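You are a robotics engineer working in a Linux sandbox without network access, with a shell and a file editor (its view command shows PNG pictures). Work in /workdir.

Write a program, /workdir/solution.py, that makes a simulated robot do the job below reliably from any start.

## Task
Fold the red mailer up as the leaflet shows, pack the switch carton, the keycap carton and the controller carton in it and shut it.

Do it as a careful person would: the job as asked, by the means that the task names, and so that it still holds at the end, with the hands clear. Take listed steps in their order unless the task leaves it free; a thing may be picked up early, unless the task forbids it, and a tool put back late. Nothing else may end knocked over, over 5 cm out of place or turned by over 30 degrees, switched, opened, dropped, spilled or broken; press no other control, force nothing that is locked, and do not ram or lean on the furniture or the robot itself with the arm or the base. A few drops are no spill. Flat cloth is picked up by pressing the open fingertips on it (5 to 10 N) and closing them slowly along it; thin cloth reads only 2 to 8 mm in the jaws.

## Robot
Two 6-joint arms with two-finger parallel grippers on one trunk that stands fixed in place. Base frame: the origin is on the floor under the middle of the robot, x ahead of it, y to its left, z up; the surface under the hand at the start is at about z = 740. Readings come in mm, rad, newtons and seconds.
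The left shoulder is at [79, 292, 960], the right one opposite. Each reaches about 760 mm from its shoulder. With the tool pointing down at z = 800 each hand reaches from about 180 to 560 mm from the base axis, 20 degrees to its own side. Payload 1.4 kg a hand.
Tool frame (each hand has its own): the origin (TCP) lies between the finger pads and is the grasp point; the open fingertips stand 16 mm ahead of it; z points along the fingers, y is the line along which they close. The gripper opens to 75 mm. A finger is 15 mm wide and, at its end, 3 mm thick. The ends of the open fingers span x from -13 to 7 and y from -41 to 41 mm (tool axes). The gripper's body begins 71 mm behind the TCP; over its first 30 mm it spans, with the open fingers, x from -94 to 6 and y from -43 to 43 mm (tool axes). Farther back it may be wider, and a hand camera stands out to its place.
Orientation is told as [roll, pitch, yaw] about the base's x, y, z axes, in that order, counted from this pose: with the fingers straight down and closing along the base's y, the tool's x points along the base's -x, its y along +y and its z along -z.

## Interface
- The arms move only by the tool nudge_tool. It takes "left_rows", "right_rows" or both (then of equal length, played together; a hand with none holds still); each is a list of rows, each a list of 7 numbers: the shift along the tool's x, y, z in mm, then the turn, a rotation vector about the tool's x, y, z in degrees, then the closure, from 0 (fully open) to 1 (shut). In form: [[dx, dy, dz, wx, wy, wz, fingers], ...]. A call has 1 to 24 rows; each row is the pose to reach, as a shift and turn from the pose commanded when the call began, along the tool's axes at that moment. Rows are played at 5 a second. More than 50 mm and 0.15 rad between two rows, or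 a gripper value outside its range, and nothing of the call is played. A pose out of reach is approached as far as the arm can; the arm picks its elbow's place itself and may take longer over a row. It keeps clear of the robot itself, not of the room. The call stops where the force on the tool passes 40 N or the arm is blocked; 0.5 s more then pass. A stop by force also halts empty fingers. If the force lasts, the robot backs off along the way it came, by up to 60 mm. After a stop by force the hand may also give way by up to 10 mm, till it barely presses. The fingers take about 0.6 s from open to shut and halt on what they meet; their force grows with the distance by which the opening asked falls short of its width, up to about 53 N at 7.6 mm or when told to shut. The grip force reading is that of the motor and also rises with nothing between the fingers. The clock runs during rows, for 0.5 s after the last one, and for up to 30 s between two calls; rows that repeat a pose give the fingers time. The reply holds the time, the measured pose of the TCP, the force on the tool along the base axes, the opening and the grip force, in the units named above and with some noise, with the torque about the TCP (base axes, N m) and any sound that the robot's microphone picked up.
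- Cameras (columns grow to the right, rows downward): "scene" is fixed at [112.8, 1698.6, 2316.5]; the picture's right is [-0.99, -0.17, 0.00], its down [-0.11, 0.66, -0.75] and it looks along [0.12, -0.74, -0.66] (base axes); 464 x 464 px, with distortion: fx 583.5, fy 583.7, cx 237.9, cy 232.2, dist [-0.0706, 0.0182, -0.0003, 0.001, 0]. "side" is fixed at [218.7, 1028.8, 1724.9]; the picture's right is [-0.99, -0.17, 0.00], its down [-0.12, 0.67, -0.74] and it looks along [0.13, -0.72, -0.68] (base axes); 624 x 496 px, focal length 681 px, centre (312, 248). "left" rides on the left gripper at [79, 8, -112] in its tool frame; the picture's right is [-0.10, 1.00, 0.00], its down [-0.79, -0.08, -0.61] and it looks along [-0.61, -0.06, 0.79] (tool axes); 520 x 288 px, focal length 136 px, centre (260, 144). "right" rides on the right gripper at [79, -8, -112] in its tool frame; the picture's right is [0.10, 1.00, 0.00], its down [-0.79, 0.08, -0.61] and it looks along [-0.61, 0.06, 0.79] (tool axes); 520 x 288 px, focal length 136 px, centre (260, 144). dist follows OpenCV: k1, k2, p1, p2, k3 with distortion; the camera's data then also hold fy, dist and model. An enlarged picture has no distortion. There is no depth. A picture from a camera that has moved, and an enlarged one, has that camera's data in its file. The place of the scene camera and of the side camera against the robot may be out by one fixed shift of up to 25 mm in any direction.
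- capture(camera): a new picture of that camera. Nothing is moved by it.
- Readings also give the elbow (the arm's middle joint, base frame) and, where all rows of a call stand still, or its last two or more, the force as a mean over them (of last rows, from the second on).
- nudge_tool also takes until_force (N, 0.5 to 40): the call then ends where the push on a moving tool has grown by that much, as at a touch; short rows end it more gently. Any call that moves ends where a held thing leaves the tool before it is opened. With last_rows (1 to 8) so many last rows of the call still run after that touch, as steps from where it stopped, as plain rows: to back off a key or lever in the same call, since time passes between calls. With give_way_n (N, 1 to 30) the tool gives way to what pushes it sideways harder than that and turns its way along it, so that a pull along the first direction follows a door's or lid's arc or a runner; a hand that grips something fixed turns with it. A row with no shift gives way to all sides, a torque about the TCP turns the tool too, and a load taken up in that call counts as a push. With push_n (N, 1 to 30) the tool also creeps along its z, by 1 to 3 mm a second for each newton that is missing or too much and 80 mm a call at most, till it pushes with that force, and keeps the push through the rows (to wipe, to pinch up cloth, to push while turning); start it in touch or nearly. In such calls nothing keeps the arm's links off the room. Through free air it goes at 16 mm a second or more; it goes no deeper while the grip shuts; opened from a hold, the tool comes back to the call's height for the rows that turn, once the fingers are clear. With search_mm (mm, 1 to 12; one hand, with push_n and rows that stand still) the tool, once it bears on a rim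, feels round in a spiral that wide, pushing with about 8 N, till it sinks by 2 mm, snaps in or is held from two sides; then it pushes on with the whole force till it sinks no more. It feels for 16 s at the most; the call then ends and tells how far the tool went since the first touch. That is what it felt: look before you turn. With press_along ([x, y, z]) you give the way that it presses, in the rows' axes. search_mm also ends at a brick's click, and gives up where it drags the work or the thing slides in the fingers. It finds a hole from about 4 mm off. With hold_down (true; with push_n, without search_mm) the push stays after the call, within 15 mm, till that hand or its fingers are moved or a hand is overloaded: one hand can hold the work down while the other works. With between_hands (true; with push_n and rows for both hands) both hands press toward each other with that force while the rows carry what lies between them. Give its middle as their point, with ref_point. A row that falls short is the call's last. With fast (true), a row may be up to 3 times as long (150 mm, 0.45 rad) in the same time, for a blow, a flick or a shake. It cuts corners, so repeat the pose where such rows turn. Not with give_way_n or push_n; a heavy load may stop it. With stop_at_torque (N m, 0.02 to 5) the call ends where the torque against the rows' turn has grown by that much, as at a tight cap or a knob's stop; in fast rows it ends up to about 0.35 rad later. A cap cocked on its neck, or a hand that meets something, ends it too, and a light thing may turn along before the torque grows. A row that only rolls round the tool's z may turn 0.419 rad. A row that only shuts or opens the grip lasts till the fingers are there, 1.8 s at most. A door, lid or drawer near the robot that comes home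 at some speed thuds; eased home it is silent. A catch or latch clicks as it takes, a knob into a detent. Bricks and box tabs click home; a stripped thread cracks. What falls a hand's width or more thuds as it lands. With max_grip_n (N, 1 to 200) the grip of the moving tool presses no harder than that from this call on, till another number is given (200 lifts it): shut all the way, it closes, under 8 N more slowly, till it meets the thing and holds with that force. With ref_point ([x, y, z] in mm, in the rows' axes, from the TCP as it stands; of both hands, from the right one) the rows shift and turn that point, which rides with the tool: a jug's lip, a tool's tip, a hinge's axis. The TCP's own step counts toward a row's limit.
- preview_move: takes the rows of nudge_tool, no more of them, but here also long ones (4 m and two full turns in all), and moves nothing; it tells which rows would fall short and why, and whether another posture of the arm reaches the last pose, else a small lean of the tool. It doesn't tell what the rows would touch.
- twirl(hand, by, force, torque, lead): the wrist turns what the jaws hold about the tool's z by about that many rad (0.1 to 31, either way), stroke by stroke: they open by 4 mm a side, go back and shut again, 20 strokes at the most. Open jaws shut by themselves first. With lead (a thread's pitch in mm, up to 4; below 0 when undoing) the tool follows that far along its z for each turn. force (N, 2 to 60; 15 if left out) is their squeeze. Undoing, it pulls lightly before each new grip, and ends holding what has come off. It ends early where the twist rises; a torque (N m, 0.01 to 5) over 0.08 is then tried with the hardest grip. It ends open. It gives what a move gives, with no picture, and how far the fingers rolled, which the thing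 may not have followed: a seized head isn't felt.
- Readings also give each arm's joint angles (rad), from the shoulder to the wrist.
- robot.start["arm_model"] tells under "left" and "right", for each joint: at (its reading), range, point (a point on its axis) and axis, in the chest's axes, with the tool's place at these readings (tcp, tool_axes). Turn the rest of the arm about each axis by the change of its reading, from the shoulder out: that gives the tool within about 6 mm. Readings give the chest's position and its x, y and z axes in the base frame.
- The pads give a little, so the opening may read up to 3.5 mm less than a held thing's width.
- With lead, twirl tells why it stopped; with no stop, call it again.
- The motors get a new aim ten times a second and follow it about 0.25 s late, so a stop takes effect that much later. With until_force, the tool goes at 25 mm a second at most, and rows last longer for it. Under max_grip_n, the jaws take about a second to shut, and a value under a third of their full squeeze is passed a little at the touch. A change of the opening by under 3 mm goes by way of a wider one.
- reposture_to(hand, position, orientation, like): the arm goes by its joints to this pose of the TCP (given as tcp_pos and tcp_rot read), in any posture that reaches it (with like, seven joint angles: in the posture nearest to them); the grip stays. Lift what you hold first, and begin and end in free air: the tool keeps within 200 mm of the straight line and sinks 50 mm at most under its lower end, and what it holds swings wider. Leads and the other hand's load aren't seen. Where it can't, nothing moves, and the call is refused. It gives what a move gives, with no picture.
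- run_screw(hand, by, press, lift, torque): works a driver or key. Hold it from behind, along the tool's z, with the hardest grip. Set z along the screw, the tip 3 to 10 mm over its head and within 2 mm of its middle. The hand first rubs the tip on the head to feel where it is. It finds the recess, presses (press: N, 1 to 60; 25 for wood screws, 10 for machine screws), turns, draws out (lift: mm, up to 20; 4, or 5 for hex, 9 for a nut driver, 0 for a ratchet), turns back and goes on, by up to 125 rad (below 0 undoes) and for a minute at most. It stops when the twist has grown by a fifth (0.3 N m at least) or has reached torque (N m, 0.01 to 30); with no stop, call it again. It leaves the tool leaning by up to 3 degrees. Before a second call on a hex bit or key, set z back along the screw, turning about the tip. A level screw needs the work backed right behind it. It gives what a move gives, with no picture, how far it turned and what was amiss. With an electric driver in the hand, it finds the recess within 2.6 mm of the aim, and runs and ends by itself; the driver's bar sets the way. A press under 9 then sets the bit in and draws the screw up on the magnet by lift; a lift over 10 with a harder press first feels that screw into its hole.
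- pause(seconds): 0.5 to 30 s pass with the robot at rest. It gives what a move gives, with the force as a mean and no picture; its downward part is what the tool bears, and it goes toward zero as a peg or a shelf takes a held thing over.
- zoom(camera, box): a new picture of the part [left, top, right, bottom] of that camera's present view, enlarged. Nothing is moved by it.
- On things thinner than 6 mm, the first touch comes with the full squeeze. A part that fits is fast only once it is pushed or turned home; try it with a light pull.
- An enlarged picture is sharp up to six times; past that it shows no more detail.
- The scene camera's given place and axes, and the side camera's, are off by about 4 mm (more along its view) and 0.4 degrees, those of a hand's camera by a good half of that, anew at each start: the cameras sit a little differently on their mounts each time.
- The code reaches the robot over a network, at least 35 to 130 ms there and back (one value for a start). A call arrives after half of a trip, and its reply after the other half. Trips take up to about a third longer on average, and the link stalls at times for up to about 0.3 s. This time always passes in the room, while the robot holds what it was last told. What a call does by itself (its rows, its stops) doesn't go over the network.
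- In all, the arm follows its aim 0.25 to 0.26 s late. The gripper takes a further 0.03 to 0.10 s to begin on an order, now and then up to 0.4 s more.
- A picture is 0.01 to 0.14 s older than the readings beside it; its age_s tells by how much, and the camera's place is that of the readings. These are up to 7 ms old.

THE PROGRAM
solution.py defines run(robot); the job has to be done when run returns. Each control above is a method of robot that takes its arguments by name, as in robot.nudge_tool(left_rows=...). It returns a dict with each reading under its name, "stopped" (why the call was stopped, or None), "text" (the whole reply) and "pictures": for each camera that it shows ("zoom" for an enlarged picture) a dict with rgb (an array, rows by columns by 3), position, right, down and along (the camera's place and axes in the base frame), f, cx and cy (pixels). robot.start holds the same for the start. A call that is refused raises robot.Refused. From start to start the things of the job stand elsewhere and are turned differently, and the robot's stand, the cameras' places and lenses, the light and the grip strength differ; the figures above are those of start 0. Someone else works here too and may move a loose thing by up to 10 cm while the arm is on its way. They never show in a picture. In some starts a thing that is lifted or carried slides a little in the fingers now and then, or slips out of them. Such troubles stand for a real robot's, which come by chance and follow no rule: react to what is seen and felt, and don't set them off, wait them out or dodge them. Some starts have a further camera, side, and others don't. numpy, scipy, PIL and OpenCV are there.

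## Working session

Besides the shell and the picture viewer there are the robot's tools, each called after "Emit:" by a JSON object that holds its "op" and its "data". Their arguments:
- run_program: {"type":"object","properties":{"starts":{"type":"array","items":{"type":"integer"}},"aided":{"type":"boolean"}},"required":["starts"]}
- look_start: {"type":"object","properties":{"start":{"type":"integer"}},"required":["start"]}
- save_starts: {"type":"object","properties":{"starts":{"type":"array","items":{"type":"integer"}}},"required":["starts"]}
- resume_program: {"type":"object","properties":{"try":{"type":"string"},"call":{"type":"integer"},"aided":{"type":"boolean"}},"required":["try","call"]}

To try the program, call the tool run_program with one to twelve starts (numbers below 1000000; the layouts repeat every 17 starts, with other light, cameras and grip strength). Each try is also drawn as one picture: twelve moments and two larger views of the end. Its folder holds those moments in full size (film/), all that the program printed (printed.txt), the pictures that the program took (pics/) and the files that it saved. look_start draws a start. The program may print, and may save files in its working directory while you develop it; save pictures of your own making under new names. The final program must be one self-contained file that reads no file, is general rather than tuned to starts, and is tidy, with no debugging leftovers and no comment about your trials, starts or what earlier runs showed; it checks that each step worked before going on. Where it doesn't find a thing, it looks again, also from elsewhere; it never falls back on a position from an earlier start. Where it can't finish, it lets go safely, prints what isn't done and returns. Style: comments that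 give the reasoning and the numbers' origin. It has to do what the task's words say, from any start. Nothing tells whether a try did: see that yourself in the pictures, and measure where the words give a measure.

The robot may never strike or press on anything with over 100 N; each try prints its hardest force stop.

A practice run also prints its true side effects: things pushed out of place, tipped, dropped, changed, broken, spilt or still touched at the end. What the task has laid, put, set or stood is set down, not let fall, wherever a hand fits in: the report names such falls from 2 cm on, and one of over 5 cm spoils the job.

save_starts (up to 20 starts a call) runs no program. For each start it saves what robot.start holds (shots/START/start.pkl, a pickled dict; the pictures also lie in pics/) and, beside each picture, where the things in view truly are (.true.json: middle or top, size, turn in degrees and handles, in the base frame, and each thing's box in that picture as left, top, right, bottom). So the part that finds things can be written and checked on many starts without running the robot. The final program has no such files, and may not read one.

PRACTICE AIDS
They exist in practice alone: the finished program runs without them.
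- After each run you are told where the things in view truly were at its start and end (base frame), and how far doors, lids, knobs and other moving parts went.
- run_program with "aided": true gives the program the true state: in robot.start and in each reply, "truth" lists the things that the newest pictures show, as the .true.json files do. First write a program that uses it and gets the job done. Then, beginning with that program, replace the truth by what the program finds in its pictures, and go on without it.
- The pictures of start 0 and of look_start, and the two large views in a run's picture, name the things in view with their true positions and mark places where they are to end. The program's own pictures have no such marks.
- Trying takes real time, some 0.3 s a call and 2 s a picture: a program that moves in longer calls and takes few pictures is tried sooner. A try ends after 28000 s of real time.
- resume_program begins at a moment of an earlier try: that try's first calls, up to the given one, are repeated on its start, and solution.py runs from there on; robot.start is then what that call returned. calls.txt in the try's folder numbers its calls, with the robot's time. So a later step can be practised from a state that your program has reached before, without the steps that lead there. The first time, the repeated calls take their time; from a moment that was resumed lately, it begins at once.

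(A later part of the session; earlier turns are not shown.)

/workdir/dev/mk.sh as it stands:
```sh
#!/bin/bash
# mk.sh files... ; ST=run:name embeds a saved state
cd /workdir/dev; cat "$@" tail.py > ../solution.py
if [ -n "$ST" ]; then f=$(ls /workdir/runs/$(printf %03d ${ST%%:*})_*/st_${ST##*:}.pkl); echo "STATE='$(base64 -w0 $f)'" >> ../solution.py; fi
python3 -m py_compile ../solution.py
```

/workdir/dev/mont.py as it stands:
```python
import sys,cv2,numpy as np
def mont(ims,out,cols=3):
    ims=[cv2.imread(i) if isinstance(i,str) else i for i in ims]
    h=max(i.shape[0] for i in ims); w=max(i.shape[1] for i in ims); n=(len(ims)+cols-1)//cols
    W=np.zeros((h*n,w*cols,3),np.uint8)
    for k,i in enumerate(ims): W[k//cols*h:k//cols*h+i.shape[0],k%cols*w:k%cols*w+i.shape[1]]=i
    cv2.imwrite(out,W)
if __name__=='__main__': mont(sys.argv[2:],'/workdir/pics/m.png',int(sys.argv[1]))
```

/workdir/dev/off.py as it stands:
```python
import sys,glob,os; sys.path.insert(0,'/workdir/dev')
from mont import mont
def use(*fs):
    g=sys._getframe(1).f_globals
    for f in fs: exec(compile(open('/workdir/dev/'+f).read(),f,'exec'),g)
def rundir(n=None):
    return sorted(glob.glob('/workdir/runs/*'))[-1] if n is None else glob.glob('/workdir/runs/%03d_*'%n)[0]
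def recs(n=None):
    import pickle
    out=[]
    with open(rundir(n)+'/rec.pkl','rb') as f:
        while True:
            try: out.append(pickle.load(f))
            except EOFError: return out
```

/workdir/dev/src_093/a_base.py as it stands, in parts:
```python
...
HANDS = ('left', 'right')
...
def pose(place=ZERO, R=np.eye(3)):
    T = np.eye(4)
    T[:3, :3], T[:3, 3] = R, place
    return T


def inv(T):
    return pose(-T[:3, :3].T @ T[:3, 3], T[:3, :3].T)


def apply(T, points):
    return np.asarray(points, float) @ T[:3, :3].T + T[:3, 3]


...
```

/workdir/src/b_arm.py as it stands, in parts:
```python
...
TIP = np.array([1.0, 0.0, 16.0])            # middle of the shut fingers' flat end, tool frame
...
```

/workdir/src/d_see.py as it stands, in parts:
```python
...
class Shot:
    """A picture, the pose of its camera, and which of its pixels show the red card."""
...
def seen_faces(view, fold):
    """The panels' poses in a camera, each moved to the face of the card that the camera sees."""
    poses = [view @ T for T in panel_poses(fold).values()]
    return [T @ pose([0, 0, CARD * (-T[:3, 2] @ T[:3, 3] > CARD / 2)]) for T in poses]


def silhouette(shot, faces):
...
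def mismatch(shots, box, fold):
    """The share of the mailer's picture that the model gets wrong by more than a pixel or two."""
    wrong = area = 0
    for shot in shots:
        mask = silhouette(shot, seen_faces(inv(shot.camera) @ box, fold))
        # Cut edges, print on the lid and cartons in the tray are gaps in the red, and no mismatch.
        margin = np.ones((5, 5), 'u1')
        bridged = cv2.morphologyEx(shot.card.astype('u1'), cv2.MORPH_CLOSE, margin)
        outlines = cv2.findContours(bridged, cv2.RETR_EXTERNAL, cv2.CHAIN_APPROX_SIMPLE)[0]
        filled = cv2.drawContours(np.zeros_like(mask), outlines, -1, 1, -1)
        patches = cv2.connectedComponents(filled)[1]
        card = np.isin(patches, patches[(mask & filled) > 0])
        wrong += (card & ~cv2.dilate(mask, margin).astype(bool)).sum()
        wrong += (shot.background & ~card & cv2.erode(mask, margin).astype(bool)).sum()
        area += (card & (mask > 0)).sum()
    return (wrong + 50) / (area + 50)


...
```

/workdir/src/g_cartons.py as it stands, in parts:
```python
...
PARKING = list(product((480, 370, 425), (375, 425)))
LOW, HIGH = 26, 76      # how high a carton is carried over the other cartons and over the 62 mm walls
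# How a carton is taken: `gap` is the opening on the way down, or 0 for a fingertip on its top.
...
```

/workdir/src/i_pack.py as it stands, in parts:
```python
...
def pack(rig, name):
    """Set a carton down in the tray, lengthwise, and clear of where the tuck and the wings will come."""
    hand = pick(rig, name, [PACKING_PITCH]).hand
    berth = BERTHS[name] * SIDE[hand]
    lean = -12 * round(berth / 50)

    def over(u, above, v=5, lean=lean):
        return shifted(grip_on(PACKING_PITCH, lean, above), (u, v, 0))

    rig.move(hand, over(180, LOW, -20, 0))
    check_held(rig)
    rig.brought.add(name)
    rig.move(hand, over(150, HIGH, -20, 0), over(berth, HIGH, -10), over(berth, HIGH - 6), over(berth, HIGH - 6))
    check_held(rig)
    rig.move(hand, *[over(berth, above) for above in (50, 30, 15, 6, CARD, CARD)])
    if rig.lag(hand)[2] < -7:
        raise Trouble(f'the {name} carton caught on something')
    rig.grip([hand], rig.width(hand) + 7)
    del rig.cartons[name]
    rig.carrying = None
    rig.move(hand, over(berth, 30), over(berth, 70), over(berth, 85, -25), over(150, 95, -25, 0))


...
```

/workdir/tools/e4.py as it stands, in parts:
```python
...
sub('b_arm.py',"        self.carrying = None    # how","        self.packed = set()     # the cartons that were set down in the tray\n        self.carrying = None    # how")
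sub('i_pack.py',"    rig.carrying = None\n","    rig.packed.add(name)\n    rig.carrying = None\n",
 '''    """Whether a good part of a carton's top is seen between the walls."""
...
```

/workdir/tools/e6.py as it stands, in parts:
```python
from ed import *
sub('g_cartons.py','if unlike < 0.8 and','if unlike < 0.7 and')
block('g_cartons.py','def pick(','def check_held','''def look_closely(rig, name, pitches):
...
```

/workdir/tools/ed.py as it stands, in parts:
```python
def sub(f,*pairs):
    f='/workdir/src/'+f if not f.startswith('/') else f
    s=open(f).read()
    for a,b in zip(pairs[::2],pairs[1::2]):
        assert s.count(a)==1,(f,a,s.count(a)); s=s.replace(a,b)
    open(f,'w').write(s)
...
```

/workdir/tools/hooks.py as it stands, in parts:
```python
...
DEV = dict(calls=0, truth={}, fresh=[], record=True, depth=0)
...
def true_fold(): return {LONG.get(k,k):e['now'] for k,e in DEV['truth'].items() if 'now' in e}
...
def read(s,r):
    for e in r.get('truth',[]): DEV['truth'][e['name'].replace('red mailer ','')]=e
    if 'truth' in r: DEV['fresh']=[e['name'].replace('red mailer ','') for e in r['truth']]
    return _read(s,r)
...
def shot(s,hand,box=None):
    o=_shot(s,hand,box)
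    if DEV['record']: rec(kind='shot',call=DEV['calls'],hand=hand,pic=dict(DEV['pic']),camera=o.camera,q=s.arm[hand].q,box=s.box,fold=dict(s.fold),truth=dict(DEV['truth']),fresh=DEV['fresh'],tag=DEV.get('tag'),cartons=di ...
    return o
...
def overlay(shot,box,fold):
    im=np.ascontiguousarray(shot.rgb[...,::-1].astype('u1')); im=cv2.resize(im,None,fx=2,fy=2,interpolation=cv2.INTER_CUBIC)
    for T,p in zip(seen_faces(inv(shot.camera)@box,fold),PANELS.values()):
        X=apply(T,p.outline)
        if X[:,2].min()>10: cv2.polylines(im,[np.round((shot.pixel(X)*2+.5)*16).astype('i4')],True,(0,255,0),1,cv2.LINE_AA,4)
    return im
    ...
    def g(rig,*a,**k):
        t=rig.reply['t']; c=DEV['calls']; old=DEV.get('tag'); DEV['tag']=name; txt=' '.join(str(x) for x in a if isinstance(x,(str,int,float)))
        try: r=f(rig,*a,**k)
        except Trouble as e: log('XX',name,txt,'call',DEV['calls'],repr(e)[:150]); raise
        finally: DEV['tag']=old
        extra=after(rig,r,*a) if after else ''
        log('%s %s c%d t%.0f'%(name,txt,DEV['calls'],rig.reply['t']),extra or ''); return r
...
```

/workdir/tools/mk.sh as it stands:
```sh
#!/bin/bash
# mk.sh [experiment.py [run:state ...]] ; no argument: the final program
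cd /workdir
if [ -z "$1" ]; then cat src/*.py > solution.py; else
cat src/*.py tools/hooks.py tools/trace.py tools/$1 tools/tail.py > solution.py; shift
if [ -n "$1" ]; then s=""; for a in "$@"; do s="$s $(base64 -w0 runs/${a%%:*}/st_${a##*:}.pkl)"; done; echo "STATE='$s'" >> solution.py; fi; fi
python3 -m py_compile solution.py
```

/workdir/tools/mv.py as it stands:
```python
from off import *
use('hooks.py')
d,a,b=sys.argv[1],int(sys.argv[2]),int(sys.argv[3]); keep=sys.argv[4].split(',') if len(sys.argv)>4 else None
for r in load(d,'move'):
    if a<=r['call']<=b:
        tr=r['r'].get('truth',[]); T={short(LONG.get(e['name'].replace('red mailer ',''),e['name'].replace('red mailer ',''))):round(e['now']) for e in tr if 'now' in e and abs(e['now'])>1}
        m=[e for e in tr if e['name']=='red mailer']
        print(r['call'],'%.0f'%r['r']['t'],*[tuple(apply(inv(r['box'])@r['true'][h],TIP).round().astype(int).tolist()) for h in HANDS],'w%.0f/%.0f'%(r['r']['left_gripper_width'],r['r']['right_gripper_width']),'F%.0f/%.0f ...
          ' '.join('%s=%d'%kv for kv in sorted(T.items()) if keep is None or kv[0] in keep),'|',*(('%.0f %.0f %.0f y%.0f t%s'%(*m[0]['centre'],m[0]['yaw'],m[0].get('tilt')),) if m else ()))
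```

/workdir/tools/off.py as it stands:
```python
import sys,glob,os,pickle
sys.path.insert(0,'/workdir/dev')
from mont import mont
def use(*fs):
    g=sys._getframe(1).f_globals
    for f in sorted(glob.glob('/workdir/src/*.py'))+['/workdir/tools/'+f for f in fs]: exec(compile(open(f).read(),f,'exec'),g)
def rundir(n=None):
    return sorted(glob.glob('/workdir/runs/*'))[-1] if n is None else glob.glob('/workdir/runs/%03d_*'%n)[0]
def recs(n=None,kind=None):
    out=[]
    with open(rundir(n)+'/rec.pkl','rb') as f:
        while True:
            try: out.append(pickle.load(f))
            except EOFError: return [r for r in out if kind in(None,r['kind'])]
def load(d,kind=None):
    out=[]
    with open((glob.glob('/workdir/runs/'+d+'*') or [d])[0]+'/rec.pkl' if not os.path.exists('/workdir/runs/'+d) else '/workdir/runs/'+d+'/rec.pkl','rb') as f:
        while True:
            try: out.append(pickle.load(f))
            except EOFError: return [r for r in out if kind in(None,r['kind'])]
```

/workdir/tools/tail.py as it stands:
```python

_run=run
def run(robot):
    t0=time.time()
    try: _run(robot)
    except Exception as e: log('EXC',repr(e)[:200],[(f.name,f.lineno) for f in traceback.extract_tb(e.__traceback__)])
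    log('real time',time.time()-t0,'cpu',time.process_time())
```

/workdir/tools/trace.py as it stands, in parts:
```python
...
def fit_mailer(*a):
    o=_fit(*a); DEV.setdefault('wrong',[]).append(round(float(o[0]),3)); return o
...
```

```bash
cd /workdir/tools; python3 mv.py 098_start140 238 250; python3 - <<'E'
from off import *
use('hooks.py')
for r in load('098_start140','move'):
    if 239<=r['call']<=246 or 272<=r['call']<=277:
        e=[e for e in r['r'].get('truth',[]) if e['name']=='switch carton']
        print(r['call'],np.round(r['r']['left_force']),r['r']['left_gripper_width'],[(x['centre'],x['yaw'],x.get('tilt')) for x in e],apply(r['true']['left'],TIP).round())
E
python3 mv.py 098_start140 272 277; grep -n "caught" ../runs/094_start111/printed.txt
```

```text
238 471 (-369, 43, 3) (244, -34, 150) w62/0 F1/0 lbe=89 lo=90 rbe=89 rfe=89 ri=94 ro=90 rt=85 rw=3 | 437 4 741 y-89 t0
239 474 (-369, 44, 3) (244, -34, 150) w38/0 F1/1 lbe=89 lo=90 rbe=89 rfe=89 ri=94 ro=90 rt=85 rw=3 | 437 4 741 y-89 t0
240 475 (-369, 43, 30) (244, -34, 150) w38/0 F-2/0 lbe=89 lo=90 rbe=89 rfe=89 ri=94 ro=90 rt=85 rw=3 | 437 4 741 y-89 t0
241 477 (-182, -33, 29) (244, -34, 150) w37/0 F-1/-0 back=88 front=84 lbe=89 lfe=89 li=92 lo=90 lt=88 rfe=89 rt=85 rw=3 | 437 4 741 y-89 t0
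242 479 (-53, -6, 77) (244, -34, 150) w37/0 F-0/-0 back=88 front=84 lbe=89 lfe=89 li=92 lo=90 lt=88 rt=85 rw=3 | 450 -55 741 y-88 t0
243 481 (-42, 13, 64) (244, -34, 150) w37/0 F20/-0 back=88 front=84 lbe=90 lfe=90 li=92 lo=90 lt=87 rt=85 rw=3 | 467 -68 741 y-89 t0
244 482 (-41, 13, 64) (244, -34, 150) w37/0 F18/-1 back=88 front=84 lbe=90 lfe=90 li=92 lo=90 lt=87 rt=85 rw=3 | 467 -68 741 y-89 t0
245 486 (-369, 43, 79) (244, -34, 150) w37/0 F-1/-1 back=88 front=84 lt=87 rbe=89 rfe=89 ri=94 ro=90 rt=85 rw=3 | 467 -68 741 y-89 t0
247 488 (-370, 52, 18) (244, -34, 150) w37/0 F8/0 back=88 front=84 lt=87 rbe=89 rfe=89 ri=94 ro=90 rt=85 rw=3 | 467 -68 741 y-89 t0
248 490 (-371, 53, 19) (244, -34, 150) w53/0 F1/1 back=88 front=84 lt=87 rbe=89 rfe=89 ri=94 ro=90 rt=85 rw=3 | 467 -68 741 y-89 t0
249 491 (-370, 45, 63) (244, -34, 150) w53/0 F-1/0 back=88 front=84 lt=87 rbe=89 rfe=89 ri=94 ro=90 rt=85 rw=3 | 467 -68 741 y-89 t0
250 493 (-370, 45, 63) (244, -34, 150) w75/0 F-0/-0 back=88 front=84 lt=87 rbe=89 rfe=89 ri=94 ro=90 rt=85 rw=3 | 467 -68 741 y-89 t0
239 [-0. -1.  1.] 37.6 [([482.0, 371.0, 749.0], 178.0, 0)] [467. 378. 743.]
240 [ 2.  1. -2.] 37.6 [([482.0, 371.0, 775.0], 178.0, 0)] [467. 378. 770.]
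241 [ 0.  1. -1.] 37.1 [([408.0, 185.0, 757.0], -178.0, 10)] [397. 189. 769.]
242 [-0.  1. -0.] 37.1 [([438.0, 58.0, 804.0], -175.0, 16)] [428.  60. 817.]
243 [-5.  2. 20.] 36.9 [([459.0, 48.0, 795.0], -176.0, 12)] [447.  50. 804.]
244 [-4.  2. 18.] 36.9 [([460.0, 48.0, 795.0], -176.0, 12)] [448.  50. 804.]
245 [-1. -1. -1.] 37.1 [([481.0, 373.0, 807.0], -179.0, 10)] [466. 378. 819.]
272 [-0.  0. -3.] 37.6 [([491.0, 375.0, 774.0], -180.0, 1)] [475. 381. 769.]
273 [-0.  0. -0.] 37.6 [([402.0, 175.0, 775.0], 180.0, 1)] [389. 179. 769.]
274 [-1.  1.  1.] 37.6 [([428.0, 44.0, 823.0], 180.0, 12)] [417.  50. 818.]
275 [-0. -1.  1.] 37.6 [([427.0, 45.0, 756.0], 180.0, 12)] [416.  50. 751.]
276 [-2.  1.  0.] 44.8 [([428.0, 46.0, 752.0], 179.0, 0)] [417.  52. 752.]
277 [ 2. -2.  1.] 44.8 [([427.0, 47.0, 752.0], 178.0, 0)] [388. 149. 839.]
272 522 (-382, 52, 29) (240, -19, 150) w38/0 F-3/0 back=88 front=84 rbe=89 rfe=89 ri=95 ro=90 rt=84 rw=3 | 424 -4 741 y-91 t0
273 524 (-180, -35, 29) (240, -19, 150) w38/0 F-0/0 back=88 front=84 lbe=89 lfe=89 li=92 lo=90 lt=87 ro=90 rt=84 rw=3 | 424 -4 741 y-91 t0
274 526 (-50, -6, 78) (240, -19, 150) w38/0 F1/0 back=88 front=84 lbe=89 lfe=89 li=92 lo=90 lt=87 rt=84 | 424 -4 741 y-91 t0
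275 528 (-50, -7, 11) (240, -19, 150) w38/0 F1/-0 back=88 front=84 lbe=89 lfe=89 li=92 lo=90 lt=87 rfe=89 ri=95 | 424 -4 741 y-91 t0
276 530 (-53, -6, 12) (240, -19, 150) w45/0 F0/1 back=88 front=84 lbe=89 lfe=89 li=92 lo=90 lt=87 rfe=89 ri=95 | 424 -5 741 y-91 t0
277 532 (-150, -36, 99) (240, -19, 150) w45/0 F1/0 back=88 front=84 lbe=89 lfe=89 li=92 lo=90 lt=87 rt=84 rw=3 | 424 -5 741 y-91 t0
1:While trying to pack the switch carton: the switch carton caught on something
```

```bash
cd /workdir/tools; python3 mv.py 098_start103 196 226; grep -v "^park" ../runs/098_start103/log.txt | sed -n '/st 10/,/st 11/p' | cut -c1-260
```

```text
197 394 (-236, -51, 150) (242, -5, 149) w0/0 F-0/-0 lbe=82 lfe=86 rfe=89 ri=94 ro=90 rt=86 rw=6 | 436 9 741 y-94 t0
198 398 (-233, -47, 150) (91, -29, 29) w0/28 F-1/1 back=88 front=84 lid=-1 rbe=89 rfe=89 ri=94 ro=90 rt=86 rw=6 | 436 9 741 y-94 t0
199 400 (-233, -47, 150) (91, -30, 28) w0/9 F1/2 back=88 front=84 lid=-1 rbe=90 rfe=90 ri=95 ro=90 rt=86 rw=6 | 435 7 742 y-94 t0
200 402 (-247, -13, 150) (91, -32, 30) w0/9 F-0/-1 back=88 front=84 lid=-1 rbe=89 rfe=89 ri=95 ro=90 rt=86 rw=6 | 413 -3 742 y-90 t0
201 404 (-247, -13, 150) (120, -50, 106) w0/28 F0/-1 front=84 lid=-1 rbe=89 rfe=89 ri=94 ro=90 rt=85 rw=6 | 414 -3 741 y-90 t0
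202 406 (-241, -19, 149) (241, -22, 150) w0/0 F1/-1 lbe=82 lfe=86 rfe=89 ri=94 ro=90 rt=85 rw=6 | 414 -3 741 y-90 t0
205 410 (-243, -16, 149) (92, 8, 3) w0/30 F0/20 back=88 front=84 lid=-1 rbe=89 rfe=89 ri=94 ro=90 rt=85 rw=6 | 414 -3 741 y-90 t0
206 412 (-243, -16, 149) (91, 9, 4) w0/9 F-0/22 back=88 front=84 lid=-1 rbe=90 rfe=90 ri=95 ro=90 rt=85 rw=6 | 414 -3 742 y-90 t0
207 415 (-247, -10, 15) (92, 13, 6) w0/9 F2/6 back=88 front=84 lid=-1 rbe=89 rfe=89 ri=95 ro=90 rt=85 rw=6 | 414 -4 753 y-90 t7
208 416 (-196, -10, 9) (91, 13, 6) w0/9 F1/5 back=88 front=84 rbe=89 rfe=89 ri=95 ro=90 rt=85 rw=6 | 414 -4 753 y-90 t7
209 418 (-192, -9, 17) (90, 9, 3) w0/9 F-1/22 back=88 front=84 li=6 lo=12 lt=7 rbe=90 rfe=90 ri=95 ro=90 rt=86 rw=6 | 414 -3 741 y-90 t0
210 419 (-140, -3, 36) (90, 18, 8) w0/9 F0/1 back=88 lbe=83 lfe=86 li=3 lo=44 lt=5 rbe=90 rfe=90 ri=95 ro=90 rt=85 | 420 -4 743 y-91 t1
211 421 (-141, -3, 36) (92, 16, 7) w0/39 F0/0 lbe=83 lfe=86 li=4 lo=43 lt=5 rbe=89 rfe=89 ri=95 ro=90 rt=84 rw=6 | 419 -3 742 y-90 t0
212 422 (-141, -3, 36) (93, -38, 65) w0/39 F-0/-2 front=84 lbe=82 lfe=86 li=2 lo=32 lt=4 rbe=89 rfe=89 ri=95 ro=90 rt=84 | 397 -21 754 y-92 t14
213 424 (-140, -5, 36) (93, -38, 66) w0/39 F-1/-1 front=84 lbe=82 lfe=86 li=2 lo=32 lt=4 rbe=89 rfe=89 ri=95 ro=90 rt=84 | 396 -21 754 y-91 t14
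214 425 (-199, -43, 79) (93, -38, 65) w0/39 F0/-0 back=87 front=84 li=1 lt=3 rbe=89 rfe=89 ri=95 ro=90 rt=84 rw=6 | 394 -19 741 y-92 t0
215 428 (-238, -22, 151) (93, -38, 65) w0/39 F-1/-1 back=87 front=84 li=1 rbe=89 rfe=89 ri=95 ro=90 rt=84 rw=6 | 394 -19 741 y-92 t0
217 431 (-240, -20, 152) (243, -22, 148) w0/39 F-1/-0 lfe=86 li=1 lo=23 lt=3 rbe=89 rfe=89 ri=95 ro=90 rt=84 rw=6 | 394 -19 741 y-92 t0
219 434 (-240, -20, 152) (240, -20, 152) w0/0 F0/-0 lfe=86 li=1 lo=23 lt=3 rbe=89 rfe=89 ri=95 ro=90 rt=84 rw=6 | 394 -19 741 y-92 t0
222 436 (-200, 90, 80) (199, 90, 81) w0/0 F-1/0 lbe=82 li=1 lo=23 lt=3 rbe=89 rfe=89 ri=95 ro=90 rt=84 rw=6 | 394 -19 741 y-92 t0
225 439 (-240, -18, 149) (240, -19, 151) w0/0 F-0/0 lfe=86 li=1 lo=23 lt=3 rbe=89 rfe=89 ri=95 ro=90 rt=84 rw=6 | 394 -19 741 y-92 t0
226 443 (-258, -5, 150) (91, -30, 30) w0/27 F0/1 back=87 front=84 li=1 lt=3 rbe=89 rfe=89 ri=95 ro=90 rt=84 rw=6 | 394 -19 741 y-92 t0
   = st 10 call 197
shift_mailer  c201 t404 
look  c204 t406 [0.022] @422 -2 -90 err 8 1 0.2 | rt=76/85
  !! call 210 stopped in row 5 (right hand): the force on the tool passed its limit at 40 N (the readings are from after the stop); the commanded pose is now the measured one ['stopped in row 5 (right hand): the force on the tool passed its limit at 40 N (the 
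XX roll_side left call 210 Trouble('stopped in row 5 (right hand): the force on the tool passed its limit at 40 N (the readings are from after the stop); the commanded pose is n
withdraw  c218 t432 
look  c225 t439 [0.009] @402 -18 -91 err 8 1 0.5 | front=85/84? back=88/87? lo=22/23 lt=5/3 rt=76/84
shift_mailer  c229 t449 
look  c232 t451 [0.022] @424 -4 -90 err 9 2 0.3 | rt=76/84
  !! call 243 None ['heard: click']
roll_side left c247 t490 click
look  c254 t498 [0.019] @426 -3 -90 err 9 1 0.5 | front=84/84? back=87/87? lo=86/90 lt=71/90 li=99/90 rt=76/83
   = st 11 call 254
```

```bash
cd /workdir/tools; python3 - <<'E'
from off import *
import glob,os
use('hooks.py')
for d in sorted(glob.glob('/workdir/runs/098_*')):
    d=os.path.basename(d)
    L=[(round(float(np.linalg.norm(r['r'][h+'_force']))),r['call'],h[0]) for r in load(d,'move') for h in HANDS]
    print(d,sorted(L)[::-1][:10])
for r in load('098_start103','move'):
    if 205<=r['call']<=211 or 233<=r['call']<=245: print(r['call'],r['r']['right_force'],r['r']['right_ft_torque'],r['r']['left_force'])
E
grep -l "passed its limit" ../runs/0[89]*/printed.txt ../runs/0[89]*/log.txt 2>/dev/null
```

```text
098_start103 [(25, 209, 'r'), (24, 83, 'l'), (24, 82, 'l'), (24, 81, 'l'), (23, 173, 'l'), (23, 162, 'r'), (23, 148, 'l'), (23, 146, 'l'), (23, 145, 'l'), (22, 244, 'r')]
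098_start121 [(23, 221, 'r'), (23, 210, 'r'), (23, 200, 'r'), (22, 307, 'r'), (22, 301, 'r'), (22, 223, 'r'), (22, 219, 'r'), (22, 218, 'r'), (22, 215, 'r'), (22, 174, 'r')]
098_start138 [(23, 215, 'r'), (23, 172, 'r'), (23, 169, 'r'), (22, 303, 'r'), (22, 297, 'r'), (22, 223, 'r'), (22, 221, 'r'), (22, 220, 'r'), (22, 219, 'r'), (22, 218, 'r')]
098_start140 [(24, 224, 'l'), (23, 179, 'r'), (22, 224, 'r'), (22, 177, 'r'), (22, 173, 'r'), (21, 346, 'r'), (21, 343, 'r'), (21, 341, 'r'), (21, 340, 'r'), (21, 339, 'r')]
098_start146 [(27, 187, 'r'), (26, 160, 'r'), (24, 210, 'l'), (24, 164, 'r'), (24, 161, 'r'), (24, 158, 'r'), (24, 157, 'r'), (23, 302, 'r'), (23, 295, 'r'), (23, 212, 'r')]
098_start149 [(23, 200, 'r'), (22, 186, 'l'), (22, 174, 'r'), (22, 158, 'l'), (22, 129, 'l'), (21, 320, 'r'), (21, 319, 'r'), (21, 318, 'r'), (21, 316, 'r'), (21, 310, 'r')]
098_start151 [(24, 108, 'l'), (23, 107, 'l'), (22, 306, 'r'), (22, 130, 'l'), (22, 106, 'l'), (21, 311, 'r'), (21, 308, 'r'), (21, 307, 'r'), (21, 304, 'r'), (21, 299, 'r')]
098_start152 [(22, 216, 'l'), (22, 123, 'l'), (22, 101, 'l'), (21, 122, 'l'), (21, 81, 'l'), (20, 295, 'r'), (20, 194, 'r'), (20, 193, 'l'), (20, 186, 'l'), (20, 151, 'l')]
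205 [-2.0, -2.8, 20.5] [0.39, -0.12, 0.08] [1.3, -0.2, 0.4]
206 [-2.0, -1.4, 21.7] [0.06, 0.05, -0.01] [1.3, -0.6, -0.3]
207 [0.0, 0.7, 5.6] [-0.1, -0.17, -0.02] [-0.1, 1.6, 1.5]
208 [-0.1, 0.6, 5.4] [-0.06, -0.16, -0.04] [-0.8, 1.9, 1.3]
209 [-8.5, -4.8, 22.5] [0.6, -0.76, -0.17] [0.1, 1.9, -0.9]
210 [0.7, -0.4, 1.3] [0.18, 0.02, -0.04] [-1.8, 0.3, 0.0]
211 [-0.4, -0.4, 0.5] [0.07, -0.08, -0.02] [-0.1, 0.6, 0.5]
233 [-3.0, -1.8, 20.8] [0.42, -0.08, 0.05] [-1.0, 0.7, -0.4]
234 [-2.9, -2.0, 21.6] [0.04, -0.06, 0.02] [-0.6, 0.7, 0.0]
235 [-0.4, 1.3, 5.7] [-0.08, 0.04, 0.03] [0.2, -0.8, 0.8]
236 [1.2, 0.8, 5.5] [-0.07, -0.01, -0.01] [0.4, 1.4, 1.2]
237 [-2.1, -1.7, 21.9] [0.35, -0.05, 0.05] [-0.5, 0.1, -0.4]
238 [-1.7, -2.5, 20.1] [0.32, 0.01, 0.03] [-0.7, 2.4, 0.9]
239 [-2.2, -2.3, 20.6] [0.37, -0.08, 0.02] [-3.1, 2.7, 3.0]
240 [-2.1, -3.0, 19.8] [0.4, -0.16, 0.09] [-1.6, 0.9, 2.7]
241 [-2.7, -3.3, 20.5] [0.49, -0.09, 0.07] [0.2, -1.8, 0.7]
242 [-3.7, -2.3, 20.8] [0.35, -0.23, 0.0] [0.8, 1.7, 1.9]
243 [-3.0, -3.6, 20.1] [0.38, -0.07, 0.08] [1.6, 1.6, 7.9]
244 [-2.0, -3.5, 22.0] [0.36, 0.12, 0.05] [-0.7, 0.5, -0.5]
245 [-1.9, -2.8, 19.3] [0.37, 0.2, 0.07] [1.2, -0.7, 21.3]
../runs/080_start1/printed.txt
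../runs/080_start15/printed.txt
../runs/080_start9/printed.txt
../runs/082_start3/printed.txt
../runs/082_start8/printed.txt
../runs/087_start2/printed.txt
../runs/087_start24/printed.txt
../runs/089_start31/printed.txt
../runs/095_start121/printed.txt
../runs/098_start103/printed.txt
../runs/080_start1/log.txt
../runs/080_start15/log.txt
../runs/080_start9/log.txt
../runs/082_start3/log.txt
../runs/082_start8/log.txt
../runs/087_start2/log.txt
../runs/087_start24/log.txt
../runs/089_start31/log.txt
../runs/095_start121/log.txt
../runs/098_start103/log.txt
```

```bash
cd /workdir/tools; cat looks.py | head -40; cat off.py; grep -h "^look" ../runs/09[48]_*/log.txt 2>/dev/null | grep -o "\[[0-9., ]*\]" | tr -d '[]' | awk -F, '{print $1}' | sort -n | tail -12
```

```text
from off import *
use('hooks.py')
import re
walls = {'front': (48, 96), 'back': (48, 96), 'lid': (-8, 8)}
lidr = {'back': (0, 96), 'lid': (-8, 16), 'right wing': (0, 24)}
flaps = {'tuck': (0, 96), 'left wing': (0, 96), 'right wing': (0, 96)}
def ranges_for(n,h):
    return {'lift_back':lidr,'start_front':{**lidr,'front':(0,40)},'raise_front':{**walls,'front':(0,96)},'raise_back':walls,
     'fold_ears':{**walls,f'{h} front ear':(0,96),f'{h} back ear':(0,96)},'start_flap':{'back':(48,96),f'{h} outer':(0,48)},
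     'roll_side':{**walls,**{f'{h} {k}':(0,104) for k in('outer','top','inner')}},'fold_tuck':{**flaps,'lid':(-8,16)},'shut_lid':{'lid':(0,96),**flaps}}.get(n,{})
def looks(d):
    steps=[]
    for l in open('/workdir/runs/'+d+'/log.txt'):
        m=re.match(r'(?:XX )?(park|drag|lift_back|start_front|raise_front|raise_back|fold_ears|start_flap|roll_side|pack|fold_tuck|shut_lid) (\w*) ?c(?:all )?(\d+)',l)
        if m: steps.append((int(m[3]),m[1],m[2]))
    G=[]
    for r in load(d,'shot'):
        if r['tag']!='look': continue
        if G and r['call']-G[-1][-1]['call']<=3 and r['fold']==G[-1][-1]['fold'] and np.allclose(r['box'],G[-1][-1]['box']): G[-1].append(r)
        else: G.append([r])
    for g in G:
        s=[s for s in steps if s[0]<g[0]['call']][-1]; R=ranges_for(*s[1:]); g=g[:4 if 'front' in R else 2]
        DEV['truth']=g[-1]['truth']; T=true_fold(); m=DEV['truth']['red mailer']
        yield s,g,[Shot(r['pic'],r['camera']) for r in g],R,T,on_table(*m['centre'][:2],m['yaw'])
if __name__=='__main__':
  for d in sys.argv[1].split(','):
    for s,g,shots,R,T,B in looks(d):
        if s[1] in('park',) or (len(sys.argv)>2 and s[1] not in sys.argv[2]): continue
        t=time.time(); w,b,f=fit_mailer(shots,g[0]['box'],g[0]['fold'],R)
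        print(d[4:],*s,'%.3f'%w,'e%.0f,%.0f,%.1f'%(*(b-B)[:2,3],wrapped(yaw_of(b)-yaw_of(B))),' '.join('%s=%.0f/%.0f'%(short(k),f.get(k,0),T[k]) for k in T if abs(f.get(k,0)-T[k])>4),'%.1fs'%(time.time()-t))
import sys,glob,os,pickle
sys.path.insert(0,'/workdir/dev')
from mont import mont
def use(*fs):
    g=sys._getframe(1).f_globals
    for f in sorted(glob.glob('/workdir/src/*.py'))+['/workdir/tools/'+f for f in fs]: exec(compile(open(f).read(),f,'exec'),g)
def rundir(n=None):
    return sorted(glob.glob('/workdir/runs/*'))[-1] if n is None else glob.glob('/workdir/runs/%03d_*'%n)[0]
def recs(n=None,kind=None):
    out=[]
    with open(rundir(n)+'/rec.pkl','rb') as f:
        while True:
            try: out.append(pickle.load(f))
            except EOFError: return [r for r in out if kind in(None,r['kind'])]
def load(d,kind=None):
    out=[]
    with open((glob.glob('/workdir/runs/'+d+'*') or [d])[0]+'/rec.pkl' if not os.path.exists('/workdir/runs/'+d) else '/workdir/runs/'+d+'/rec.pkl','rb') as f:
        while True:
            try: out.append(pickle.load(f))
            except EOFError: return [r for r in out if kind in(None,r['kind'])]
0.028
0.028
0.031
0.039
0.041
0.041
0.041
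0.043
0.046
0.055
0.063
0.077
```

```bash
cd /workdir/tools; cat > v3.py <<'E'
from off import *
use('hooks.py')
d,a,b=sys.argv[1],int(sys.argv[2]),int(sys.argv[3]); ims=[]
R=[r for r in load(d,'shot') if a<=r['call']<=b]
shots=[Shot(r['pic'],r['camera']) for r in R]
w,box,fold=fit_mailer(shots,R[0]['box'],R[0]['fold'],{'back':(70,102),'lid':(-16,16)}); print(w,{k:round(v) for k,v in fold.items()})
for s in shots:
    mask = silhouette(s, seen_faces(inv(s.camera) @ box, fold))
    ys,xs=np.nonzero(mask); x0,x1,y0,y1=max(0,xs.min()-25),xs.max()+25,max(0,ys.min()-25),ys.max()+25
    im=overlay(s,box,fold)[2*y0:2*y1,2*x0:2*x1]
    c=cv2.resize((s.card*255).astype('u1')[y0:y1,x0:x1],None,fx=2,fy=2,interpolation=0); g=cv2.resize((s.background*110).astype('u1')[y0:y1,x0:x1],None,fx=2,fy=2,interpolation=0)
    ims.append(cv2.resize(np.hstack([im,np.dstack([g,g,c])]),(1200,520))); print(mismatch([s],box,fold))
cv2.imwrite('/workdir/pics/m.png',np.vstack(ims))
E
python3 v3.py 098_start149 277 279
```

```text
0.07737665463297232 {'front': 85, 'back': 86, 'lid': 4, 'left outer': 91, 'left top': 78, 'left inner': 98, 'left front ear': 90, 'left back ear': 90, 'right outer': 88, 'right top': 72, 'right inner': 99, 'right front ear': 90, 'right back ear': 90, 'right wing': 3}
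0.03953337653920933
0.12891012350130712
```

View /workdir/pics/m.png

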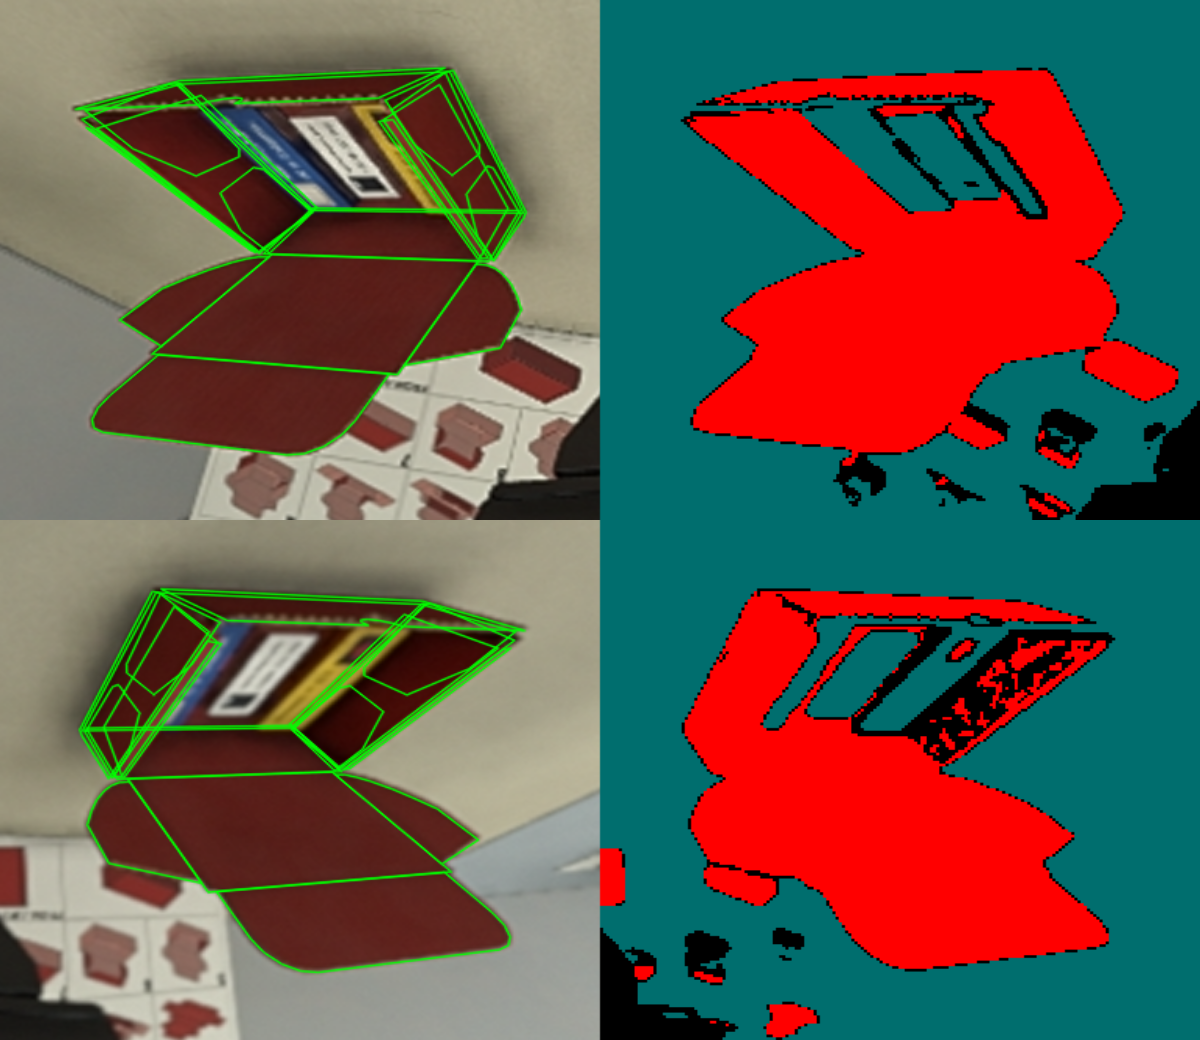

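```bash
cd /workdir/tools; cat ed.py; python3 - <<'E'
from off import *
use('hooks.py')
r=[r for r in load('098_start149','shot') if r['call']==279][0]; s=Shot(r['pic'],r['camera'])
R,G,B=cv2.GaussianBlur(s.rgb,(0,0),0.6).transpose(2,0,1)
m=(R-G>0.38*R)&(R-G>10)&~s.card; mask=silhouette(s,seen_faces(inv(s.camera)@r['box'],r['fold']))>0
m&=mask; print(m.sum(),np.percentile(np.c_[R[m],G[m],B[m]],[5,25,50,75,95],axis=0).round(1))
E
```

```text
def sub(f,*pairs):
    f='/workdir/src/'+f if not f.startswith('/') else f
    s=open(f).read()
    for a,b in zip(pairs[::2],pairs[1::2]):
        assert s.count(a)==1,(f,a,s.count(a)); s=s.replace(a,b)
    open(f,'w').write(s)
def block(f,start,end,new):
    f='/workdir/src/'+f if not f.startswith('/') else f
    s=open(f).read(); i=s.index(start); j=s.index(end,i) if end else len(s)
    open(f,'w').write(s[:i]+new+s[j:])
1095 [[32.8  4.6  0.3]
 [43.5  7.8  2.8]
 [52.9  9.9  4.7]
 [62.  14.3  6.1]
 [69.7 31.9 10.3]]
```

```bash
cd /workdir/tools; cp -r ../src ../dev/src_098; cat > e_tmp.py <<'E'
from ed import *
sub('d_see.py',"""        # Cut edges, print on the lid and cartons in the tray are gaps in the red, and no mismatch.
""","""        # Cut edges, deep shade, print on the lid and cartons in the tray are gaps in the red, and no mismatch.
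""","""cv2.morphologyEx(shot.card.astype('u1'), cv2.MORPH_CLOSE, margin)""","""cv2.morphologyEx(shot.card | mask & ~shot.background, cv2.MORPH_CLOSE, margin)""",
"""        area += (card & (mask > 0)).sum()""","""        area += (card & (mask > 0) & (shot.vote != 0)).sum()""")
sub('g_cartons.py',"LOW, HIGH = 26, 76      # how high a carton is carried over the other cartons and over the 62 mm walls",
"# How high a carton is carried over the other cartons, and over the 62 mm walls even if it sags in the fingers.\nLOW, HIGH = 26, 96")
sub('i_pack.py',"over(berth, HIGH, -10), over(berth, HIGH - 6), over(berth, HIGH - 6))","over(berth, HIGH, -10), over(berth, 70), over(berth, 70))")
E
python3 e_tmp.py; cat > t21.py <<'E'
from off import *
use('hooks.py')
new=mismatch; g=dict(globals()); exec(open('/workdir/dev/src_098/d_see.py').read(),g); old=g['mismatch']
from multiprocessing import Pool
def one(d):
    R=load(d,'shot'); G=[]
    for r in R:
        if r['tag']!='look': continue
        if G and r['call']-G[-1][-1]['call']<=1: G[-1].append(r)
        else: G.append([r])
    out=[]
    for k,grp in enumerate(G):
        nx=[r for r in R if r['call']>grp[-1]['call']+4]
        shots=[Shot(r['pic'],r['camera']) for r in grp]; DEV['truth']=grp[-1]['truth']
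        w,b,f=fit_mailer(shots,grp[0]['box'],{**grp[0]['fold'],**{k:v for k,v in true_fold().items() if k in('front','back','lid','tuck') or 'wing' in k or 'outer' in k}},{})
        bad=b@pose([12,0,0])
        out.append((round(old(shots,b,f),3),round(new(shots,b,f),3),round(old(shots,bad,f),3),round(new(shots,bad,f),3)))
    o=np.array(out); return d,o.max(0)[:2],np.median(o,0),o.min(0)[2:]
with Pool(8) as p:
    for x in p.map(one,[os.path.basename(d) for d in sorted(glob.glob('/workdir/runs/098_*'))]): print(*x)
E
python3 t21.py; nproc
```

```text
098_start103 [0.024 0.025] [0.007 0.006 0.049 0.051] [0.02  0.019]
098_start121 [0.028 0.027] [0.005 0.004 0.048 0.041] [0.026 0.025]
098_start138 [0.026 0.027] [0.005 0.006 0.039 0.04 ] [0.027 0.025]
098_start140 [0.016 0.021] [0.007 0.007 0.041 0.044] [0.021 0.021]
098_start146 [0.064 0.016] [0.009  0.009  0.0465 0.0475] [0.029 0.03 ]
098_start149 [0.078 0.038] [0.007  0.0065 0.043  0.044 ] [0.024 0.026]
098_start151 [0.018 0.026] [0.006 0.004 0.04  0.041] [0.025 0.025]
098_start152 [0.042 0.045] [0.007  0.007  0.0495 0.0495] [0.026 0.027]
2
```

```bash
cd /workdir; tools/mk.sh full.py; awk 'length>120' src/*.py
```

```text
(no output)
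```

Emit:
{"op": "run_program", "data": {"starts": [170,171,173,175,176,177,178,179,181,182,184,172], "aided": true}}

```text
start 170: the program ran to its end; ended at 741 s after 387 calls; force stops 1, the hardest at 40 N; side effects: none; picture: runs/099_start170/film.png
truly, at the start (base frame, mm): red mailer middle [309.0, 72.0, 741.0], turned -105.0 degrees; switch carton middle [330.0, 392.0, 749.0], turned 172.0 degrees; red mailer inside top [313.0, 71.0, 743.0], turned -105.0 degrees; keycap carton middle [537.0, -183.0, 748.0], turned -163.0 degrees; controller carton middle [434.0, -224.0, 748.0], turned -14.0 degrees; red mailer left wall top middle [348.0, 222.0, 741.0], turned to -0.0 degrees (shut 90.0, open 0.0); red mailer left outer wall middle [340.0, 190.0, 741.0], turned to -0.0 degrees (shut 90.0, open 0.0); red mailer right back ear middle [357.0, -57.0, 741.0], turned to 0.0 degrees (shut 90.0, open 0.0); red mailer left inner wall middle [357.0, 252.0, 741.0], turned to -0.0 degrees (shut 90.0, open 0.0); red mailer right wall top middle [270.0, -78.0, 741.0], turned to -0.0 degrees (shut 90.0, open 0.0); red mailer right outer wall middle [278.0, -47.0, 741.0], turned to -0.0 degrees (shut 90.0, open 0.0); red mailer right inner wall middle [262.0, -108.0, 741.0], turned to -0.0 degrees (shut 90.0, open 0.0); red mailer left back ear middle [414.0, 160.0, 741.0], turned to 0.0 degrees (shut 90.0, open 0.0); red mailer left front ear middle [261.0, 201.0, 741.0], turned to -0.0 degrees (shut 90.0, open 0.0); red mailer right lid wing middle [437.0, -69.0, 741.0], turned to 0.0 degrees (shut 90.0, open 0.0); red mailer right front ear middle [204.0, -17.0, 741.0], turned to -0.0 degrees (shut 90.0, open 0.0)
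truly, at the end (base frame, mm): red mailer middle [459.0, -4.0, 741.0], turned -95.0 degrees; switch carton middle [469.0, 49.0, 752.0], turned 173.0 degrees; red mailer inside top [463.0, -5.0, 743.0], turned -95.0 degrees; keycap carton middle [452.0, -58.0, 751.0], turned 178.0 degrees; controller carton middle [455.0, -4.0, 751.0], turned -5.0 degrees; red mailer right wall top middle [451.0, -94.0, 799.0], turned to 90.5 degrees (shut 90.0, open 0.0); red mailer left wall top middle [468.0, 86.0, 800.0], turned to 86.9 degrees (shut 90.0, open 0.0); red mailer left front ear middle [436.0, 88.0, 771.0], turned to 89.4 degrees (shut 90.0, open 0.0); red mailer right outer wall middle [451.0, -97.0, 771.0], turned to 89.6 degrees (shut 90.0, open 0.0); red mailer right front ear middle [419.0, -91.0, 771.0], turned to 89.4 degrees (shut 90.0, open 0.0); red mailer left outer wall middle [468.0, 89.0, 771.0], turned to 89.5 degrees (shut 90.0, open 0.0); red mailer right inner wall middle [451.0, -91.0, 771.0], turned to 89.5 degrees (shut 90.0, open 0.0); red mailer right lid wing middle [453.0, -87.0, 776.0], turned to 88.2 degrees (shut 90.0, open 0.0); red mailer left inner wall middle [467.0, 82.0, 772.0], turned to 92.4 degrees (shut 90.0, open 0.0); red mailer left lid wing middle [468.0, 78.0, 776.0], turned to 88.9 degrees (shut 90.0, open 0.0); red mailer right back ear middle [479.0, -97.0, 769.0], turned to 89.5 degrees (shut 90.0, open 0.0)
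truly, parts that move: red mailer left wall top turns from 90 (shut) to 0 (open) degrees: -0 at the start, -0.2 to 90.6 on the way, 86.9 at the end; red mailer left outer wall turns from 90 (shut) to 0 (open) degrees: -0 at the start, -0.1 to 90.4 on the way, 89.5 at the end; red mailer right back ear turns from 90 (shut) to 0 (open) degrees: 0 at the start, -6.7 to 140.8 on the way, 89.5 at the end; red mailer left inner wall turns from 90 (shut) to 0 (open) degrees: -0 at the start, -0.2 to 111.7 on the way, 92.4 at the end; red mailer right wall top turns from 90 (shut) to 0 (open) degrees: -0 at the start, -0.2 to 90.5 on the way, 90.5 at the end; red mailer right outer wall turns from 90 (shut) to 0 (open) degrees: -0 at the start, -0.1 to 90.4 on the way, 89.6 at the end; red mailer right inner wall turns from 90 (shut) to 0 (open) degrees: -0 at the start, -0 to 111.1 on the way, 89.5 at the end; red mailer left back ear turns from 90 (shut) to 0 (open) degrees: 0 at the start, -6.7 to 141.1 on the way, 89.4 at the end
While trying to roll the right side wall: stopped in row 6 (left hand): the force on the tool passed its limit at 40 N (the readings are from after the stop); the commanded pose is now the measured one
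While trying to lead the tuck in: stopped in row 1 (left hand): the held thing left the tool; the commanded pose is now the measured one
While trying to lead the tuck in: stopped in row 1 (left hand): the held thing left the tool; the commanded pose is now the measured one
The mailer is folded, packed and shut.

start 171: the program ran to its end; ended at 608 s after 309 calls; force stops 0; side effects: none; picture: runs/099_start171/film.png
truly, at the start (base frame, mm): red mailer middle [280.0, -50.0, 741.0], turned -65.0 degrees; switch carton middle [542.0, 194.0, 749.0], turned 102.0 degrees; red mailer inside top [284.0, -48.0, 743.0], turned -65.0 degrees; keycap carton middle [513.0, -329.0, 748.0], turned -41.0 degrees; controller carton middle [401.0, -313.0, 748.0], turned -67.0 degrees; red mailer left outer wall middle [228.0, 61.0, 741.0], turned to -0.0 degrees (shut 90.0, open 0.0); red mailer left back ear middle [303.0, 85.0, 741.0], turned to 0.0 degrees (shut 90.0, open 0.0); red mailer left wall top middle [214.0, 90.0, 741.0], turned to -0.0 degrees (shut 90.0, open 0.0); red mailer back wall middle [353.0, -15.0, 741.0], turned to -0.0 degrees (shut 90.0, open 0.0); red mailer left inner wall middle [200.0, 118.0, 741.0], turned to -0.0 degrees (shut 90.0, open 0.0); red mailer left front ear middle [161.0, 17.0, 741.0], turned to -0.0 degrees (shut 90.0, open 0.0); red mailer left lid wing middle [380.0, 112.0, 741.0], turned to 0.0 degrees (shut 90.0, open 0.0); red mailer front wall middle [208.0, -85.0, 741.0], turned to 0.0 degrees (shut 90.0, open 0.0); red mailer lid middle [424.0, 19.0, 741.0], turned to -0.0 degrees (shut 90.0, open 0.0); red mailer right inner wall middle [361.0, -218.0, 741.0], turned to -0.0 degrees (shut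 90.0, open 0.0); red mailer right wall top middle [347.0, -190.0, 741.0], turned to -0.0 degrees (shut 90.0, open 0.0)
truly, at the end (base frame, mm): red mailer middle [431.0, -3.0, 741.0], turned -89.0 degrees; switch carton middle [432.0, 50.0, 752.0], turned -1.0 degrees; red mailer inside top [435.0, -3.0, 743.0], turned -89.0 degrees; keycap carton middle [428.0, -55.0, 751.0], turned 2.0 degrees; controller carton middle [427.0, -1.0, 751.0], turned 1.0 degrees; red mailer right wall top middle [432.0, -93.0, 799.0], turned to 93.7 degrees (shut 90.0, open 0.0); red mailer left wall top middle [430.0, 87.0, 800.0], turned to 87.8 degrees (shut 90.0, open 0.0); red mailer right front ear middle [400.0, -93.0, 771.0], turned to 89.4 degrees (shut 90.0, open 0.0); red mailer right outer wall middle [432.0, -96.0, 771.0], turned to 89.6 degrees (shut 90.0, open 0.0); red mailer left outer wall middle [429.0, 91.0, 771.0], turned to 89.5 degrees (shut 90.0, open 0.0); red mailer left front ear middle [398.0, 87.0, 771.0], turned to 89.4 degrees (shut 90.0, open 0.0); red mailer right lid wing middle [433.0, -85.0, 776.0], turned to 88.0 degrees (shut 90.0, open 0.0); red mailer right inner wall middle [432.0, -90.0, 771.0], turned to 86.4 degrees (shut 90.0, open 0.0); red mailer left inner wall middle [430.0, 84.0, 772.0], turned to 91.5 degrees (shut 90.0, open 0.0); red mailer left lid wing middle [431.0, 80.0, 776.0], turned to 88.9 degrees (shut 90.0, open 0.0); red mailer right back ear middle [460.0, -93.0, 769.0], turned to 89.5 degrees (shut 90.0, open 0.0)
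truly, parts that move: red mailer left outer wall turns from 90 (shut) to 0 (open) degrees: -0 at the start, -0.1 to 90.4 on the way, 89.5 at the end; red mailer left back ear turns from 90 (shut) to 0 (open) degrees: 0 at the start, -6.3 to 143.1 on the way, 89.4 at the end; red mailer left wall top turns from 90 (shut) to 0 (open) degrees: -0 at the start, -0.2 to 93.9 on the way, 87.8 at the end; red mailer back wall turns from 90 (shut) to 0 (open) degrees: -0 at the start, -0 to 91.3 on the way, 91.2 at the end; red mailer left inner wall turns from 90 (shut) to 0 (open) degrees: -0 at the start, -0.1 to 109.4 on the way, 91.5 at the end; red mailer left front ear turns from 90 (shut) to 0 (open) degrees: -0 at the start, -12 to 152 on the way, 89.4 at the end; red mailer left lid wing turns from 90 (shut) to 0 (open) degrees: 0 at the start, -0.6 to 90.6 on the way, 88.9 at the end; red mailer front wall turns from 90 (shut) to 0 (open) degrees: 0 at the start, 0 to 140.6 on the way, 84.8 at the end
The mailer is folded, packed and shut.

start 173: the program ran to its end; ended at 652 s after 321 calls; force stops 0; side effects: none; picture: runs/099_start173/film.png
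truly, at the start (base frame, mm): red mailer middle [313.0, 25.0, 741.0], turned -89.0 degrees; switch carton middle [493.0, 246.0, 749.0], turned -125.0 degrees; red mailer inside top [317.0, 25.0, 743.0], turned -89.0 degrees; keycap carton middle [352.0, -318.0, 748.0], turned -103.0 degrees; controller carton middle [471.0, -212.0, 748.0], turned -173.0 degrees; red mailer front wall middle [232.0, 23.0, 741.0], turned to 0.0 degrees (shut 90.0, open 0.0); red mailer right wall top middle [316.0, -130.0, 741.0], turned to -0.0 degrees (shut 90.0, open 0.0); red mailer left front ear middle [231.0, 135.0, 741.0], turned to -0.0 degrees (shut 90.0, open 0.0); red mailer right outer wall middle [316.0, -97.0, 741.0], turned to -0.0 degrees (shut 90.0, open 0.0); red mailer right inner wall middle [317.0, -161.0, 741.0], turned to -0.0 degrees (shut 90.0, open 0.0); red mailer left outer wall middle [309.0, 147.0, 741.0], turned to -0.0 degrees (shut 90.0, open 0.0); red mailer right front ear middle [236.0, -89.0, 741.0], turned to -0.0 degrees (shut 90.0, open 0.0); red mailer left wall top middle [309.0, 180.0, 741.0], turned to -0.0 degrees (shut 90.0, open 0.0); red mailer right back ear middle [394.0, -85.0, 741.0], turned to 0.0 degrees (shut 90.0, open 0.0); red mailer back wall middle [393.0, 27.0, 741.0], turned to -0.0 degrees (shut 90.0, open 0.0); red mailer left back ear middle [389.0, 139.0, 741.0], turned to 0.0 degrees (shut 90.0, open 0.0)
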